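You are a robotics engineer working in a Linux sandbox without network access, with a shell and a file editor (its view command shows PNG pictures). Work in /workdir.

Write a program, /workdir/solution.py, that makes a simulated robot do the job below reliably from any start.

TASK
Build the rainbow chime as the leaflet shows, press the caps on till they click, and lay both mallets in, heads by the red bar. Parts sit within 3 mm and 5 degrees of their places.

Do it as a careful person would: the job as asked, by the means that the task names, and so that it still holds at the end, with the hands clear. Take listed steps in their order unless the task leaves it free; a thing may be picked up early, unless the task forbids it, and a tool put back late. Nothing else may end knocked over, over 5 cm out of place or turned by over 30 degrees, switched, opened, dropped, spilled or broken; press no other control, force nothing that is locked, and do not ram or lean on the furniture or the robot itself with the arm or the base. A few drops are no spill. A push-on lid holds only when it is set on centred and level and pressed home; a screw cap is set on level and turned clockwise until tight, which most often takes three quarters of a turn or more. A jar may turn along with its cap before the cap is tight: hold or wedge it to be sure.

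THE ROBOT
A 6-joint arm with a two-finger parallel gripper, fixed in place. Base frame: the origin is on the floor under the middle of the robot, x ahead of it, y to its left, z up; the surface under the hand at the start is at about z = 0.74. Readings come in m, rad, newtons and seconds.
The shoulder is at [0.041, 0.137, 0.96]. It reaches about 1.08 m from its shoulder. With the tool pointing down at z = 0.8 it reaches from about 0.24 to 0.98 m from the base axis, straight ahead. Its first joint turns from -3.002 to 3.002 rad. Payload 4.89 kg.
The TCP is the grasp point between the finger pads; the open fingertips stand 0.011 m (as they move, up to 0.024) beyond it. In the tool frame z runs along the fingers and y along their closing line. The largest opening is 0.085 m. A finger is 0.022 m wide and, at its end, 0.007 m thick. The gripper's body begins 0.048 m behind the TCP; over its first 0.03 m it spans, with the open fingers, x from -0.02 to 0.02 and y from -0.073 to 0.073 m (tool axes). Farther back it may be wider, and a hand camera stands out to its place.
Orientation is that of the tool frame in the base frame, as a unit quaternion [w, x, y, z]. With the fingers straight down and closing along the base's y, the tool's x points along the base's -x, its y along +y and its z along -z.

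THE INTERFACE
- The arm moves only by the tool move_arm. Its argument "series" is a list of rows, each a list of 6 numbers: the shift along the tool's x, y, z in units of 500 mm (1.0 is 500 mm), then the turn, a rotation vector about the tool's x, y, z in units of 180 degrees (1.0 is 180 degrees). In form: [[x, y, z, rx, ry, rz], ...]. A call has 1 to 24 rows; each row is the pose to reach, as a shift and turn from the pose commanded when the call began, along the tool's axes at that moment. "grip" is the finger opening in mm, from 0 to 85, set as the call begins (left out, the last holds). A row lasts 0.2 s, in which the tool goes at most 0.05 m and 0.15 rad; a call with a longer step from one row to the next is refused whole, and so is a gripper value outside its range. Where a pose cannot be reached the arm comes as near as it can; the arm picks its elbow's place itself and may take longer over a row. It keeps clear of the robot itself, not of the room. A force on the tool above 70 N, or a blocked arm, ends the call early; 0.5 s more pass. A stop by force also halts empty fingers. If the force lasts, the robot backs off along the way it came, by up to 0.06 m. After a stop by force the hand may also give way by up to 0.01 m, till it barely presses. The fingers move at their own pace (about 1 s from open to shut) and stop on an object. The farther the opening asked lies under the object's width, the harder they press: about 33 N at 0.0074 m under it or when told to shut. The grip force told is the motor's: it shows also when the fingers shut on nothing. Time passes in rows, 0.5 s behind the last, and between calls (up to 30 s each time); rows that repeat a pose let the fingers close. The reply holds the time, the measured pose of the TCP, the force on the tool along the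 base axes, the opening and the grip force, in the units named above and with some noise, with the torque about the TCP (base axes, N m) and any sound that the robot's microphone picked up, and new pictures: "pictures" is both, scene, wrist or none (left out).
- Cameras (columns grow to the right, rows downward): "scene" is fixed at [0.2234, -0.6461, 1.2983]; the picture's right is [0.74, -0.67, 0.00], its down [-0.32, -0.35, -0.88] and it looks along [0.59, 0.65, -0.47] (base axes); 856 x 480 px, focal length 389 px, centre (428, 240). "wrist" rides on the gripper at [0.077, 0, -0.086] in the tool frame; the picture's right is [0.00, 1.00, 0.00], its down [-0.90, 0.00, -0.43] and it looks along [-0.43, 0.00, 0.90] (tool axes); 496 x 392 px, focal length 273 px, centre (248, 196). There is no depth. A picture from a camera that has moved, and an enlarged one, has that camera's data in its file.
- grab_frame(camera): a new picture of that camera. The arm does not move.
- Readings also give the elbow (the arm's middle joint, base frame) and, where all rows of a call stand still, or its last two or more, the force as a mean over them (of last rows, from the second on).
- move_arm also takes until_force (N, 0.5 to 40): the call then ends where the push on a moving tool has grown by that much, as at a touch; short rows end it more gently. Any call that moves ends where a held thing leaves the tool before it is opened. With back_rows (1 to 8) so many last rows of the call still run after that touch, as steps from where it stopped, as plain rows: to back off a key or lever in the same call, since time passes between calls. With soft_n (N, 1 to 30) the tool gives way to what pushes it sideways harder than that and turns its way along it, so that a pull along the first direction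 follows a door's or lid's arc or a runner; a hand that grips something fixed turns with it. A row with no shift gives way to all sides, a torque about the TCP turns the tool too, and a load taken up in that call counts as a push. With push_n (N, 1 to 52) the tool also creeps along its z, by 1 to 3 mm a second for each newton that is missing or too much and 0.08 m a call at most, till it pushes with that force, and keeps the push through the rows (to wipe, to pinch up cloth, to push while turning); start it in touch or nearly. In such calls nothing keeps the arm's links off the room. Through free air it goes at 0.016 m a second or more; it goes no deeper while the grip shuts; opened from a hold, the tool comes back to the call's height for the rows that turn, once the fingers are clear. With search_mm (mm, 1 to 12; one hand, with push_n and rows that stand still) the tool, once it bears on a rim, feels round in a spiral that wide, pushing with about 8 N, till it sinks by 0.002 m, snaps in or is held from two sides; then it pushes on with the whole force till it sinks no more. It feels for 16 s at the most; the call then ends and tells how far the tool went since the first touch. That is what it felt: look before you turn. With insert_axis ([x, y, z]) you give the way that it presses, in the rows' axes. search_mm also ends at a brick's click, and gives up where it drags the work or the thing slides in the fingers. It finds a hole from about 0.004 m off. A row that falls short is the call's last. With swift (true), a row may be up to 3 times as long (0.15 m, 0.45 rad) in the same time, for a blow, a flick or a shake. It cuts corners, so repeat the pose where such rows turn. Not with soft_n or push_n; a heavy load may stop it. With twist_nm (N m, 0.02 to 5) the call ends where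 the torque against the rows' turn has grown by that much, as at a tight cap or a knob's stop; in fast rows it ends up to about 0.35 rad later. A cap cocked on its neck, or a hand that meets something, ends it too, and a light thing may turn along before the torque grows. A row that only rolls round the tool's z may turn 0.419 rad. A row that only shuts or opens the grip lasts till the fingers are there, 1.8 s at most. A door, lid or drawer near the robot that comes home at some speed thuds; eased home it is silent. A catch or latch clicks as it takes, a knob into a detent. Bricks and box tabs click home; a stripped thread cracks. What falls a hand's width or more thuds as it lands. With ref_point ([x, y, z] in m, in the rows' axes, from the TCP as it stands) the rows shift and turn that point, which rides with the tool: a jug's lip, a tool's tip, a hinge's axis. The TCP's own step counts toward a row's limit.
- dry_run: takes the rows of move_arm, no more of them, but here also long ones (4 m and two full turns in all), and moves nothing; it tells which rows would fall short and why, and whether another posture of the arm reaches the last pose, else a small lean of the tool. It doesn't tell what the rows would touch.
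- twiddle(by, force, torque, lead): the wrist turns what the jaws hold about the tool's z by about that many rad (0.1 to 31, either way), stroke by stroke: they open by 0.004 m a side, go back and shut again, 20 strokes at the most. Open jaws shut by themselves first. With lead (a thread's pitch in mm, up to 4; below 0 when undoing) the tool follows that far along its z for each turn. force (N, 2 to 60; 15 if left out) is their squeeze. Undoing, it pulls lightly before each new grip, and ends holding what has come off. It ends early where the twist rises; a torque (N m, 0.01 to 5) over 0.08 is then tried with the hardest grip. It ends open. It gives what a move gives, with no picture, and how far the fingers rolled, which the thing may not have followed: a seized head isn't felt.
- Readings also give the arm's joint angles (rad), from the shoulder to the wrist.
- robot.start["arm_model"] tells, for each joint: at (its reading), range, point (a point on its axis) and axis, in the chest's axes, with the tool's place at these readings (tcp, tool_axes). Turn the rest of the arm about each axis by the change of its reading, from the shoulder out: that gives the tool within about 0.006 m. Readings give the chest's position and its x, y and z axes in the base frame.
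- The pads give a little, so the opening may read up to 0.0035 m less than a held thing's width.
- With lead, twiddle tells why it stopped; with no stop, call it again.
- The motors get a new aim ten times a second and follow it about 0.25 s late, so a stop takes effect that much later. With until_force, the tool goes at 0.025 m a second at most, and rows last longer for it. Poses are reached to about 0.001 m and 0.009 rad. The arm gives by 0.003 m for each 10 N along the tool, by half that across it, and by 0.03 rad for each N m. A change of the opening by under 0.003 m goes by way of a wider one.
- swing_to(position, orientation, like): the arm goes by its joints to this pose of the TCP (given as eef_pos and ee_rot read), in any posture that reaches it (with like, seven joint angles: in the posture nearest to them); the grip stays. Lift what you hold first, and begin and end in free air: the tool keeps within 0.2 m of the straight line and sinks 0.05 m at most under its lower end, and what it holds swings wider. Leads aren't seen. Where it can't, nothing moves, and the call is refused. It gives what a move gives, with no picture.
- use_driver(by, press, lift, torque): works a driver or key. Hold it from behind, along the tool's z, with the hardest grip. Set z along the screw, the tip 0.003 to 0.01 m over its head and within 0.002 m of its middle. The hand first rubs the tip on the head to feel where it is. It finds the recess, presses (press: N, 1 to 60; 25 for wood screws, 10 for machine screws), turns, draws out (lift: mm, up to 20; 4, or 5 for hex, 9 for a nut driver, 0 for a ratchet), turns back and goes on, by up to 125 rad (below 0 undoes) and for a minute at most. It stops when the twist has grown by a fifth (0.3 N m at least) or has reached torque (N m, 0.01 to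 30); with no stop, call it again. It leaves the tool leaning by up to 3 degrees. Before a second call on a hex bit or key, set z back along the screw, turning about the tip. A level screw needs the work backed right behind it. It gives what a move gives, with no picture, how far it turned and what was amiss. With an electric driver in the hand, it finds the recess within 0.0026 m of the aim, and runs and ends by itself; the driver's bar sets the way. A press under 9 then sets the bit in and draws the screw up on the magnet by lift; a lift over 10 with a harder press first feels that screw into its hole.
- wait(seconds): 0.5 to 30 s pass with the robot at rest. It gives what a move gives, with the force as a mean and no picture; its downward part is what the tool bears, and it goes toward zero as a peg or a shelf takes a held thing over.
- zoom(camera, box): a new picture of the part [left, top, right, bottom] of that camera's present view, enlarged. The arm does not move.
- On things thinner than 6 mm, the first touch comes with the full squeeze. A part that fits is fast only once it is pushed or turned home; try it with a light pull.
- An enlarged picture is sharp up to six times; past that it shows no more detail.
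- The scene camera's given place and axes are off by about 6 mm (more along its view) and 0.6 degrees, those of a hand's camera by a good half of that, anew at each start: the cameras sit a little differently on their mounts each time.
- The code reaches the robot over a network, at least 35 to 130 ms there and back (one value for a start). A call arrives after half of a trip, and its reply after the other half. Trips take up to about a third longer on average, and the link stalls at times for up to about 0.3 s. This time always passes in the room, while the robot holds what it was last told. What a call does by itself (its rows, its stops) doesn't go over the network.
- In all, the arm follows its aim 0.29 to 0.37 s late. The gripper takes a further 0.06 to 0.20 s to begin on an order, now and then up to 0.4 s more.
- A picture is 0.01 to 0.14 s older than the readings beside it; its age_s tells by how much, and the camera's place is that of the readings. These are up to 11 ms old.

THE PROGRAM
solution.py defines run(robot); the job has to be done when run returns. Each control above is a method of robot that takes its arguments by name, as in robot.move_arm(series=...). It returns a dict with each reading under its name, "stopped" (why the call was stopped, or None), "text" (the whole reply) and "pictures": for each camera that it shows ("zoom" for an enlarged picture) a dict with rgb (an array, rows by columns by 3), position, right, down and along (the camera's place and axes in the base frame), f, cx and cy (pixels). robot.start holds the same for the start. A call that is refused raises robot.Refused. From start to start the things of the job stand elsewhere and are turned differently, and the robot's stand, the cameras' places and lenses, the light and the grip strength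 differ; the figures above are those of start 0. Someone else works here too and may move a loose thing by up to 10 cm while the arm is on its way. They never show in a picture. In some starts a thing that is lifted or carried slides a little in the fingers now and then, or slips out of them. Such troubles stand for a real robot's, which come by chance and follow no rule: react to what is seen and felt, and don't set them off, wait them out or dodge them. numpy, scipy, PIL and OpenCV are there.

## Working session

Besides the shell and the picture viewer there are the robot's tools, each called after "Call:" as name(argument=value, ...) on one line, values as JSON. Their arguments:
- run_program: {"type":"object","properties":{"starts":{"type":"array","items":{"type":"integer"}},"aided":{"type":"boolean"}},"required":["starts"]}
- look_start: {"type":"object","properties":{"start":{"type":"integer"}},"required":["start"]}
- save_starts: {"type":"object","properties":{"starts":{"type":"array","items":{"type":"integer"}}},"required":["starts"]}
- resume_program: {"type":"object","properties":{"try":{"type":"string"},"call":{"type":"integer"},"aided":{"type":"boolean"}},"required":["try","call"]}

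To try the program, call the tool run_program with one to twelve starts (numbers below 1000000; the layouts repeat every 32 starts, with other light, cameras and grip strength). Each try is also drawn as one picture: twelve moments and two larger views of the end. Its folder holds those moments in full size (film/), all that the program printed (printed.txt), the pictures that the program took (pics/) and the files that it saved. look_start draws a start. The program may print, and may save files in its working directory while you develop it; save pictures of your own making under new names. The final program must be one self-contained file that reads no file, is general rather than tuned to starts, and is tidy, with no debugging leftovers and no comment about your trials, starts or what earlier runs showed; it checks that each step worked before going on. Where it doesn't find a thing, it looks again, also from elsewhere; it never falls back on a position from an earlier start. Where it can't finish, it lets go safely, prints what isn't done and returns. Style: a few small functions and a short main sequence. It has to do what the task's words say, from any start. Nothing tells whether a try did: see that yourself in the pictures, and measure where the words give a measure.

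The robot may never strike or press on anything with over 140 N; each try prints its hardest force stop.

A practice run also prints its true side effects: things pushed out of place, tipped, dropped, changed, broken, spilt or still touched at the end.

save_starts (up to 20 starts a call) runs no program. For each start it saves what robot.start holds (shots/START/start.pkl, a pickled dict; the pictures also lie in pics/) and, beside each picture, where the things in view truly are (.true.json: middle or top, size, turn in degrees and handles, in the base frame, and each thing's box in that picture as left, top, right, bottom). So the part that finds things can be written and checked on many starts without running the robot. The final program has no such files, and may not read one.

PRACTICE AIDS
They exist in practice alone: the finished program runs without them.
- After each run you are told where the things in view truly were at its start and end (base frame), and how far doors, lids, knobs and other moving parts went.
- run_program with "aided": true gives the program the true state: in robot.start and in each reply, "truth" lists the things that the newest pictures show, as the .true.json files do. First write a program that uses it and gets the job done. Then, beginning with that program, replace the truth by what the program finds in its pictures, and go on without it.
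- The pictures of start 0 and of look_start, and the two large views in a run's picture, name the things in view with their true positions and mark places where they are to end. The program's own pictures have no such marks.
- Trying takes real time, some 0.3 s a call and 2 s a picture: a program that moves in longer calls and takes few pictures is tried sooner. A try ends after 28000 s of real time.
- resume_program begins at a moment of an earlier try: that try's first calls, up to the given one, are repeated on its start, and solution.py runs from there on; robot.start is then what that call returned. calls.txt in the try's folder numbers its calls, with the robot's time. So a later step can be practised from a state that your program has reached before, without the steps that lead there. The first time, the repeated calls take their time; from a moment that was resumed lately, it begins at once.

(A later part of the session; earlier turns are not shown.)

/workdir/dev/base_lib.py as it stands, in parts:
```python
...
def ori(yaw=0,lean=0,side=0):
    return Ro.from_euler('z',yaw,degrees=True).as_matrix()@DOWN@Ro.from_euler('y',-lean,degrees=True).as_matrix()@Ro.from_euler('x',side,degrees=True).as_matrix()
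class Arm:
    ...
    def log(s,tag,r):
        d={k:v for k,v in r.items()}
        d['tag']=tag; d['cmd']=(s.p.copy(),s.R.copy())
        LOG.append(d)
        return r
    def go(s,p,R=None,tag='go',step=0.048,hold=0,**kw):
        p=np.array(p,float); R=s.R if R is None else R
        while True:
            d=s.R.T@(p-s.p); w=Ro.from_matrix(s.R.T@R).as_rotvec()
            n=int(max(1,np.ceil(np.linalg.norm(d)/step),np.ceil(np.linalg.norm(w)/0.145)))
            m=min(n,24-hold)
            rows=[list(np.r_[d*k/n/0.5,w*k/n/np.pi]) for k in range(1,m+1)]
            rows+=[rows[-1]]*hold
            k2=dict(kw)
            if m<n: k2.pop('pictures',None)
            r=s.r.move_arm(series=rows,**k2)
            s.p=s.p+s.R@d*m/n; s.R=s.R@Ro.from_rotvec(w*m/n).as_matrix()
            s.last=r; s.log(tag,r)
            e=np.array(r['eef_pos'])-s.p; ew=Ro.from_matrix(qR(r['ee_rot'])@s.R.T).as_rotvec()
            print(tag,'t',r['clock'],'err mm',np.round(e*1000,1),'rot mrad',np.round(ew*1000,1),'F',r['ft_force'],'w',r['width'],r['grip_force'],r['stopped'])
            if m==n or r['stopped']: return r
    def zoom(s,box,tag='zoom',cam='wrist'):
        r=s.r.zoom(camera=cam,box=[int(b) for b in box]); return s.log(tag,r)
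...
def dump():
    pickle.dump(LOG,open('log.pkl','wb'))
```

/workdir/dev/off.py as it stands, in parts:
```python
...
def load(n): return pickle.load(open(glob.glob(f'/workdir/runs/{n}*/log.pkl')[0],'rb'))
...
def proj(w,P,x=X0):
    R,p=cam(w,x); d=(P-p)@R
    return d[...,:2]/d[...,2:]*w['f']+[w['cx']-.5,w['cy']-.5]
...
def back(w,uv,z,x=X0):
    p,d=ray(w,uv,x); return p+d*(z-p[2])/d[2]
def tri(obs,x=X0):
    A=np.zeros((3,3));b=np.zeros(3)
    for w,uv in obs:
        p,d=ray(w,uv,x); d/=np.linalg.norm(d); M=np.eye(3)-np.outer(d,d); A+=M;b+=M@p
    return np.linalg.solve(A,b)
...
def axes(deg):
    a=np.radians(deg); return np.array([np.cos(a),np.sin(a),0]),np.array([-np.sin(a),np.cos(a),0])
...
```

View /workdir/tmp/m.png

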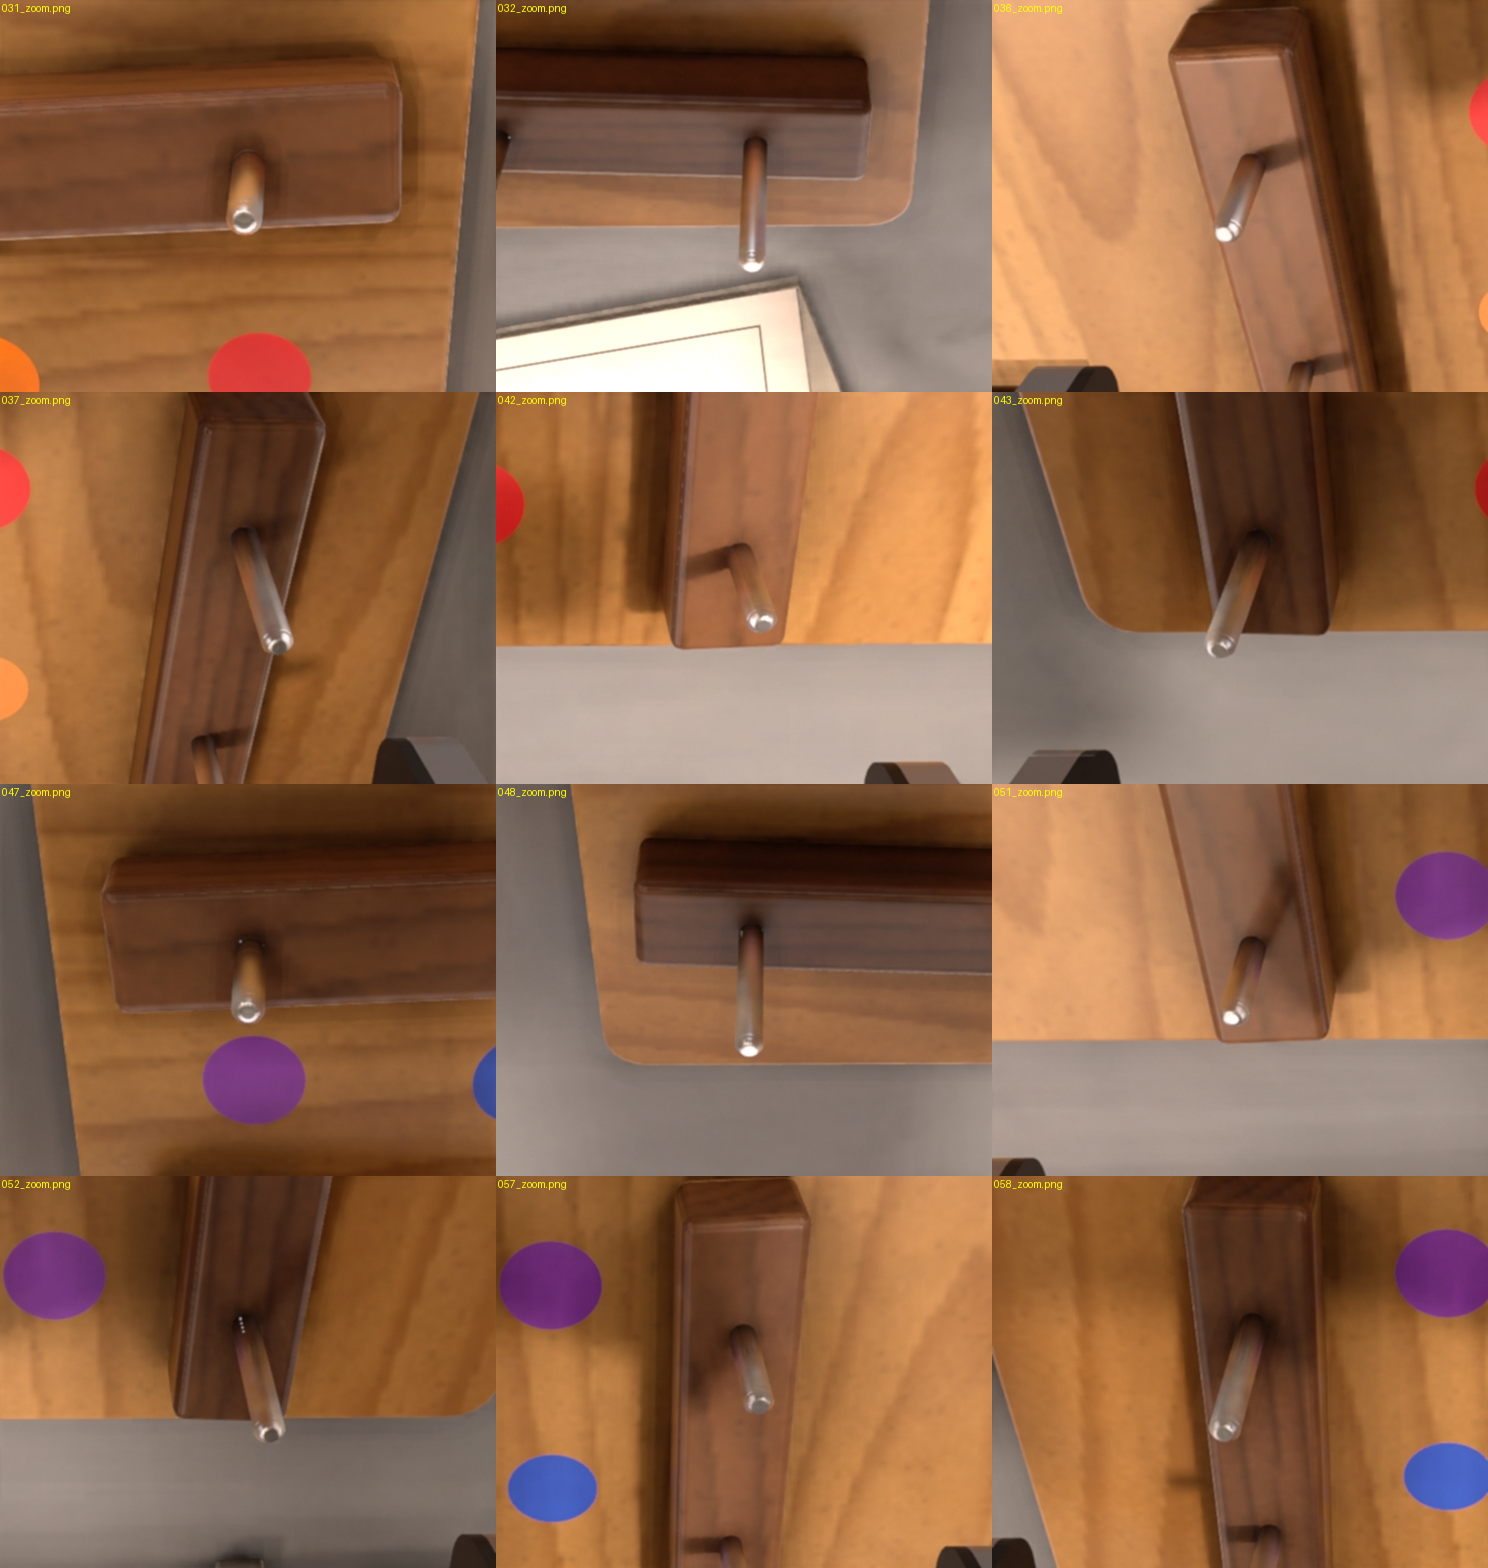

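View /workdir/tmp/m2.png

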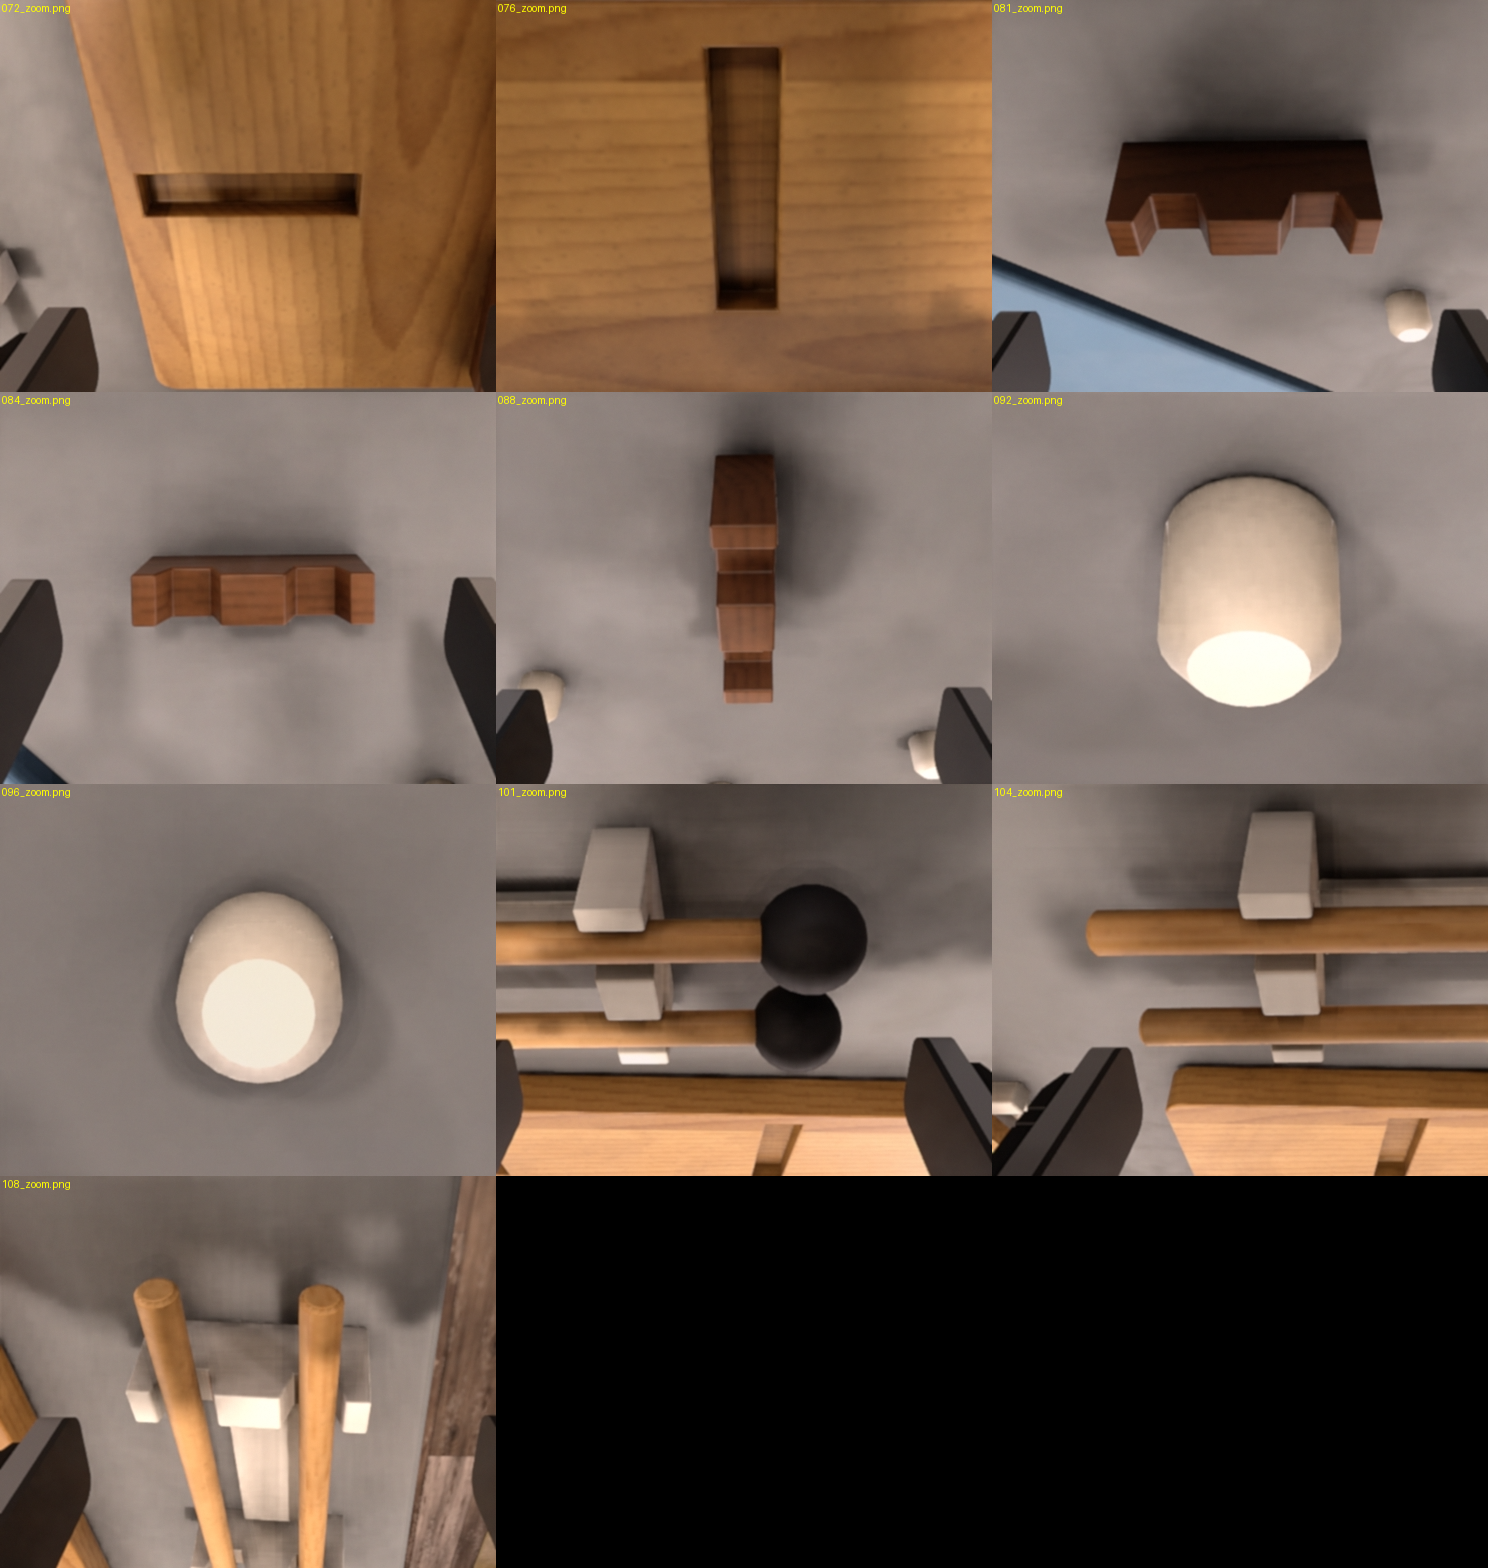

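```bash
cd /workdir; cat > tmp/t.py <<'EOF'
import sys; sys.path.insert(0,'/workdir/dev')
from off import *
np.set_printoptions(suppress=True,linewidth=220,formatter={'float':lambda v:f'{v:7.2f}'})
L=load('004')
o=np.array([0.7995,0.1644,0.7591]); U,V=axes(-98.171); Rb=np.array([U,V,Z])
Zs=[r['pictures']['zoom'] for r in L if 'zoom' in r['pictures']]
def T(*pts,off=0):
    obs=[]
    for x,y in pts:
        obs.append((Zs[off+int(y//392)*3+int(x//496)],(x%496,y%392)))
    P=tri(obs); return P,[np.round(proj(w,P)-uv,1).tolist() for w,uv in obs]
def show(n,*p):
    P,e=T(*p); print(n,Rb@(P-o)*1e3,e)
show('short red tip',(244,219),(1224,234),(762,623))
show('tall red tip',(752,266),(279,645),(1221,648))
show('short purple tip',(248,1011),(1232,1018),(759,1404))
show('tall purple tip',(749,1050),(271,1434),(1224,1433))
show('short red foot',(246,165),(1252,166),(738,557))
show('tall red foot',(755,147),(244,538),(1256,545))
show('short purple foot',(249,952),(1252,950),(743,1337))
print('cradle')
def S(n,*p):
    P,e=T(*p,off=12); print(n,P*1e3,e); return P
a=S('top corner near left',(1106,221),(131,576),(711,548) if 0 else (1106,221))
b=S('top corner near right',(1383,218),(375,573))
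c=S('top corner far left',(1115,256),(132,626))
d=S('top corner far right',(1375,253),(374,623))
print(np.linalg.norm(a-b),np.linalg.norm(c-d),np.linalg.norm(a-c),np.linalg.norm(b-d))
e=(b-a)/np.linalg.norm(b-a); m=(a+b+c+d)/4
for n,p in [('bot L',((1123,143),(153,557))),('bot R',((1367,140),(357,554))),('n1',((1136,221),(157,575))),('n2',((1152,195),(172,569))),('n3',((1196,194),(212,569))),('n4',((1209,220),(219,574))),('n5',((1281,219),(287,574))),('n6',((1294,193),(295,568))),('n7',((1339,192),(336,567))),('n8',((1353,218),(349,573)))]:
    P,er=T(*p,off=12); print(n,(P-m)@e*1e3,(P-m)@np.cross(Z,e)*1e3,P[2]*1e3,er)
P=S('cap top',(1249,669),(258,1013))
for w,u1,u2,v in ((Zs[17],195,319,277),(Zs[18],202,315,229)):
    print('top dia',np.linalg.norm(back(w,(u1,v),P[2])-back(w,(u2,v),P[2]))*1e3)
for z in (.752,.753): print('dia',np.linalg.norm(back(Zs[17],(165,243),z)-back(Zs[17],(349,243),z))*1e3,back(Zs[17],(165,243),z)*1e3,np.linalg.norm(back(Zs[18],(176,218),z)-back(Zs[18],(343,218),z))*1e3,back(Zs[18],(176,218),z)*1e3)
for z in (.740,.741,.742): print('foot',back(Zs[17],(258,84),z)*1e3,back(Zs[18],(261,108),z)*1e3)
S('mallet end near',(1088,933),(321,1299))
S('mallet end far',(1141,1027),(157,1291))
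for z in(.764,.765): print('head',back(Zs[19],(318,155),z),back(Zs[19],(302,244),z),np.linalg.norm(back(Zs[19],(266,155),z)-back(Zs[19],(371,155),z)),'end',back(Zs[20],(96,149),z),'shaft',back(Zs[19],(266,155),z))
w=Zs[21];print('shaft dia',np.linalg.norm(back(w,(299,140),.765)-back(w,(343,140),.765)))
for w,c in((Zs[12],((136,174),(361,174),(144,216),(358,216))),(Zs[13],((208,47),(285,47),(221,309),(282,309)))):
    print('slot',[Rb@(back(w,p,o[2])-o)*1e3 for p in c])
print('slot depth',[Rb@(back(Zs[12],(250,203),o[2]-d)-o)*1e3 for d in(.008,.01,.012)],[Rb@(back(Zs[13],(250,289),o[2]-d)-o)*1e3 for d in(.008,.01,.012)])
L=load('003'); Z3=[r['pictures']['zoom'] for r in L if 'zoom' in r['pictures']]
def dd(w,a,b,z=.759): return np.linalg.norm(back(w,a,z)-back(w,b,z))*1e3
print('bar hole outer',dd(Z3[3],(197,162),(268,162)),'inner',dd(Z3[3],(203,162),(262,162)),'width',dd(Z3[3],(102,162),(363,162)))
print('strip hole',dd(Z3[4],(198,175),(256,175)),'width',dd(Z3[4],(141,175),(310,175)))
W=[r['pictures']['wrist'] for r in L if 'wrist' in r['pictures'] and r['tag']=='bar'][0]
for n,p in dict(teal=((141,163),(158,266)),orange=((243,153),(244,273)),green=((346,160),(328,269)),purple=((445,172),(415,262))).items(): print(n,dd(W,*p),back(W,p[0],.759))
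print('orange len',dd(W,(243,86),(244,309)))
W=[r['pictures']['wrist'] for r in L if 'wrist' in r['pictures'] and r['tag']=='strip'][1]
for z in(.758,.759): P=[back(W,(240+k,v),z) for k,v in((0,45),(2,145),(3,220),(4,279),(5,327),(6,367))]; print(np.linalg.norm(np.diff(P,axis=0),axis=1)*1e3,P[2])
EOF
python3 tmp/t.py
```

```text
short red tip [-126.10  -39.09   30.71] [[0.3, 0.3], [1.4, -0.2], [1.7, 0.0]]
tall red tip [-126.11   39.13   38.75] [[-0.2, -1.8], [-1.0, 0.4], [-2.4, 1.5]]
short purple tip [ 126.18  -27.97   30.97] [[-0.2, -0.8], [1.5, 0.1], [0.9, 0.6]]
tall purple tip [ 126.12   28.19   39.12] [[0.2, -0.8], [-0.0, 0.6], [-0.7, 0.4]]
short red foot [-126.04  -39.00   14.52] [[2.5, 2.0], [0.1, 0.4], [1.7, -1.8]]
tall red foot [-126.27   39.20   14.49] [[1.2, 0.6], [0.4, 0.6], [1.0, -1.2]]
short purple foot [ 126.21  -28.01   14.74] [[0.6, -0.0], [0.4, 0.3], [0.4, -0.2]]
cradle
top corner near left [ 602.75 -304.78  768.37] [[-0.7, 0.0], [1.2, 0.1], [-0.7, 0.0]]
top corner near right [ 648.75 -261.32  768.35] [[-0.2, -0.0], [0.2, -0.0]]
top corner far left [ 611.47 -314.55  768.73] [[0.2, -0.0], [-0.2, -0.0]]
top corner far right [ 657.76 -270.90  768.58] [[-1.3, -0.0], [1.2, -0.1]]
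0.06328427577076244 0.06362884497791911 0.01310174431466684 0.013151781634789368
bot L -31.381859142798334 6.616591833401286 742.2420629029623 [[-0.2, 0.0], [0.2, 0.0]]
bot R 31.565871477198158 6.769829600674312 742.3223574569354 [[-0.5, 0.0], [0.4, -0.1]]
n1 -24.730269241563093 6.8149940147460235 768.685735857586 [[-1.3, 0.1], [1.1, 0.1]]
n2 -22.119081258653132 6.630321435341658 760.5715897266775 [[-1.6, 0.1], [1.4, 0.1]]
n3 -11.441869537958253 6.440266428295627 760.2189507241345 [[-0.4, 0.0], [0.4, 0.0]]
n4 -8.366168071228621 6.877960159133173 768.6771147311669 [[-2.4, 0.1], [2.1, 0.0]]
n5 8.664920780171354 6.588819238186483 768.3488267382645 [[0.5, -0.0], [-0.4, 0.0]]
n6 11.632506182752202 6.446733741392238 760.2461853181418 [[-1.4, 0.0], [1.2, -0.1]]
n7 22.623249318695432 6.547920447260068 760.1713593374587 [[-0.0, 0.0], [0.0, -0.0]]
n8 24.941507230674084 6.638548867472301 768.3198545610701 [[-0.0, -0.0], [0.0, -0.0]]
cap top [ 845.99 -321.57  756.21] [[-0.7, 0.0], [0.7, -0.0]]
top dia 9.978815991018951
top dia 9.981970863573572
dia 15.187485278276808 [ 846.80 -329.16  752.00] 15.183533013986 [ 846.28 -329.18  752.00]
dia 15.006575872539946 [ 845.56 -329.04  753.00] 15.07785856766495 [ 845.96 -329.10  753.00]
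foot [ 840.42 -321.49  740.00] [ 839.07 -321.64  740.00]
foot [ 839.39 -321.46  741.00] [ 838.82 -321.61  741.00]
foot [ 838.37 -321.42  742.00] [ 838.57 -321.59  742.00]
mallet end near [ 529.41   52.71  766.08] [[1.8, 2.4], [2.2, -1.8]]
mallet end far [ 565.60   50.05  765.73] [[0.3, 0.7], [0.6, -0.7]]
head [   0.55    0.26    0.76] [   0.58    0.25    0.76] 0.023946073304363096 end [   0.53    0.05    0.76] shaft [   0.55    0.24    0.76]
head [   0.55    0.26    0.77] [   0.58    0.25    0.77] 0.023653479271682116 end [   0.53    0.05    0.77] shaft [   0.54    0.24    0.77]
shaft dia 0.00992108698336262
slot [array([  57.51, -146.59,    0.00]), array([  57.76,  -81.86,    0.00]), array([  72.31, -146.78,    0.00]), array([  72.58,  -81.87,    0.00])]
slot [array([  72.70, -146.41,    0.00]), array([  57.86, -146.38,    0.00]), array([  72.62,  -81.65,    0.00]), array([  57.51,  -81.61,    0.00])]
slot depth [array([  73.07, -115.28,   -8.00]), array([  74.42, -115.50,  -10.00]), array([  75.76, -115.72,  -12.00])] [array([  65.55,  -81.77,   -8.00]), array([  65.60,  -80.25,  -10.00]), array([  65.64,  -78.73,  -12.00])]
bar hole outer 6.817548509319637 inner 5.665286769694459 width 25.061695938566242
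strip hole 5.588040473547185 width 16.282117675243686
teal 63.64617405609911 [   0.60    0.49    0.76]
orange 74.08328614603788 [   0.65    0.49    0.76]
green 67.62050911862636 [   0.70    0.49    0.76]
purple 56.253364530698065 [   0.75    0.49    0.76]
orange len 133.8825465997944
[  42.73   42.25   42.31   42.74   43.40] [   0.72   -0.06    0.76]
[  42.40   41.92   41.98   42.41   43.07] [   0.72   -0.06    0.76]
```

```bash
cd /workdir; sed -i "s/^            print(tag,'t'/            if 0: print(tag,'t'/" dev/base_lib.py; cat > dev/ex4.py <<'EOF'
def run(robot):
    a=Arm(robot); a.log('start',robot.start)
    try:
        for r,az in [(.5,-35),(.5,0),(.5,35),(.78,28),(.78,0),(.78,-28)]:
            t=np.radians(az)
            a.go([r*np.cos(t),r*np.sin(t),1.06],ori(az),pictures='wrist',tag='survey',hold=1)
        b=[t for t in a.last['truth'] if t['name']=='chime base']
        if b:
            c=b[0]['centre']
            a.go([c[0]-.02,c[1]-.1,.97],ori(0,15),pictures='wrist',tag='leaf',hold=1)
            a.go([c[0]-.02,c[1]-.1,.90],ori(0,35),pictures='wrist',tag='leaf',hold=1)
            if abs(c[0]-.759)<.002:
                a.go([.85,.02,.88],ori(-10,35),pictures='wrist',tag='leaf',hold=2)
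                a.zoom([124,60,372,256])
    finally: dump()
EOF
cat dev/base_lib.py dev/ex4.py > solution.py
```

```text
(no output)
```

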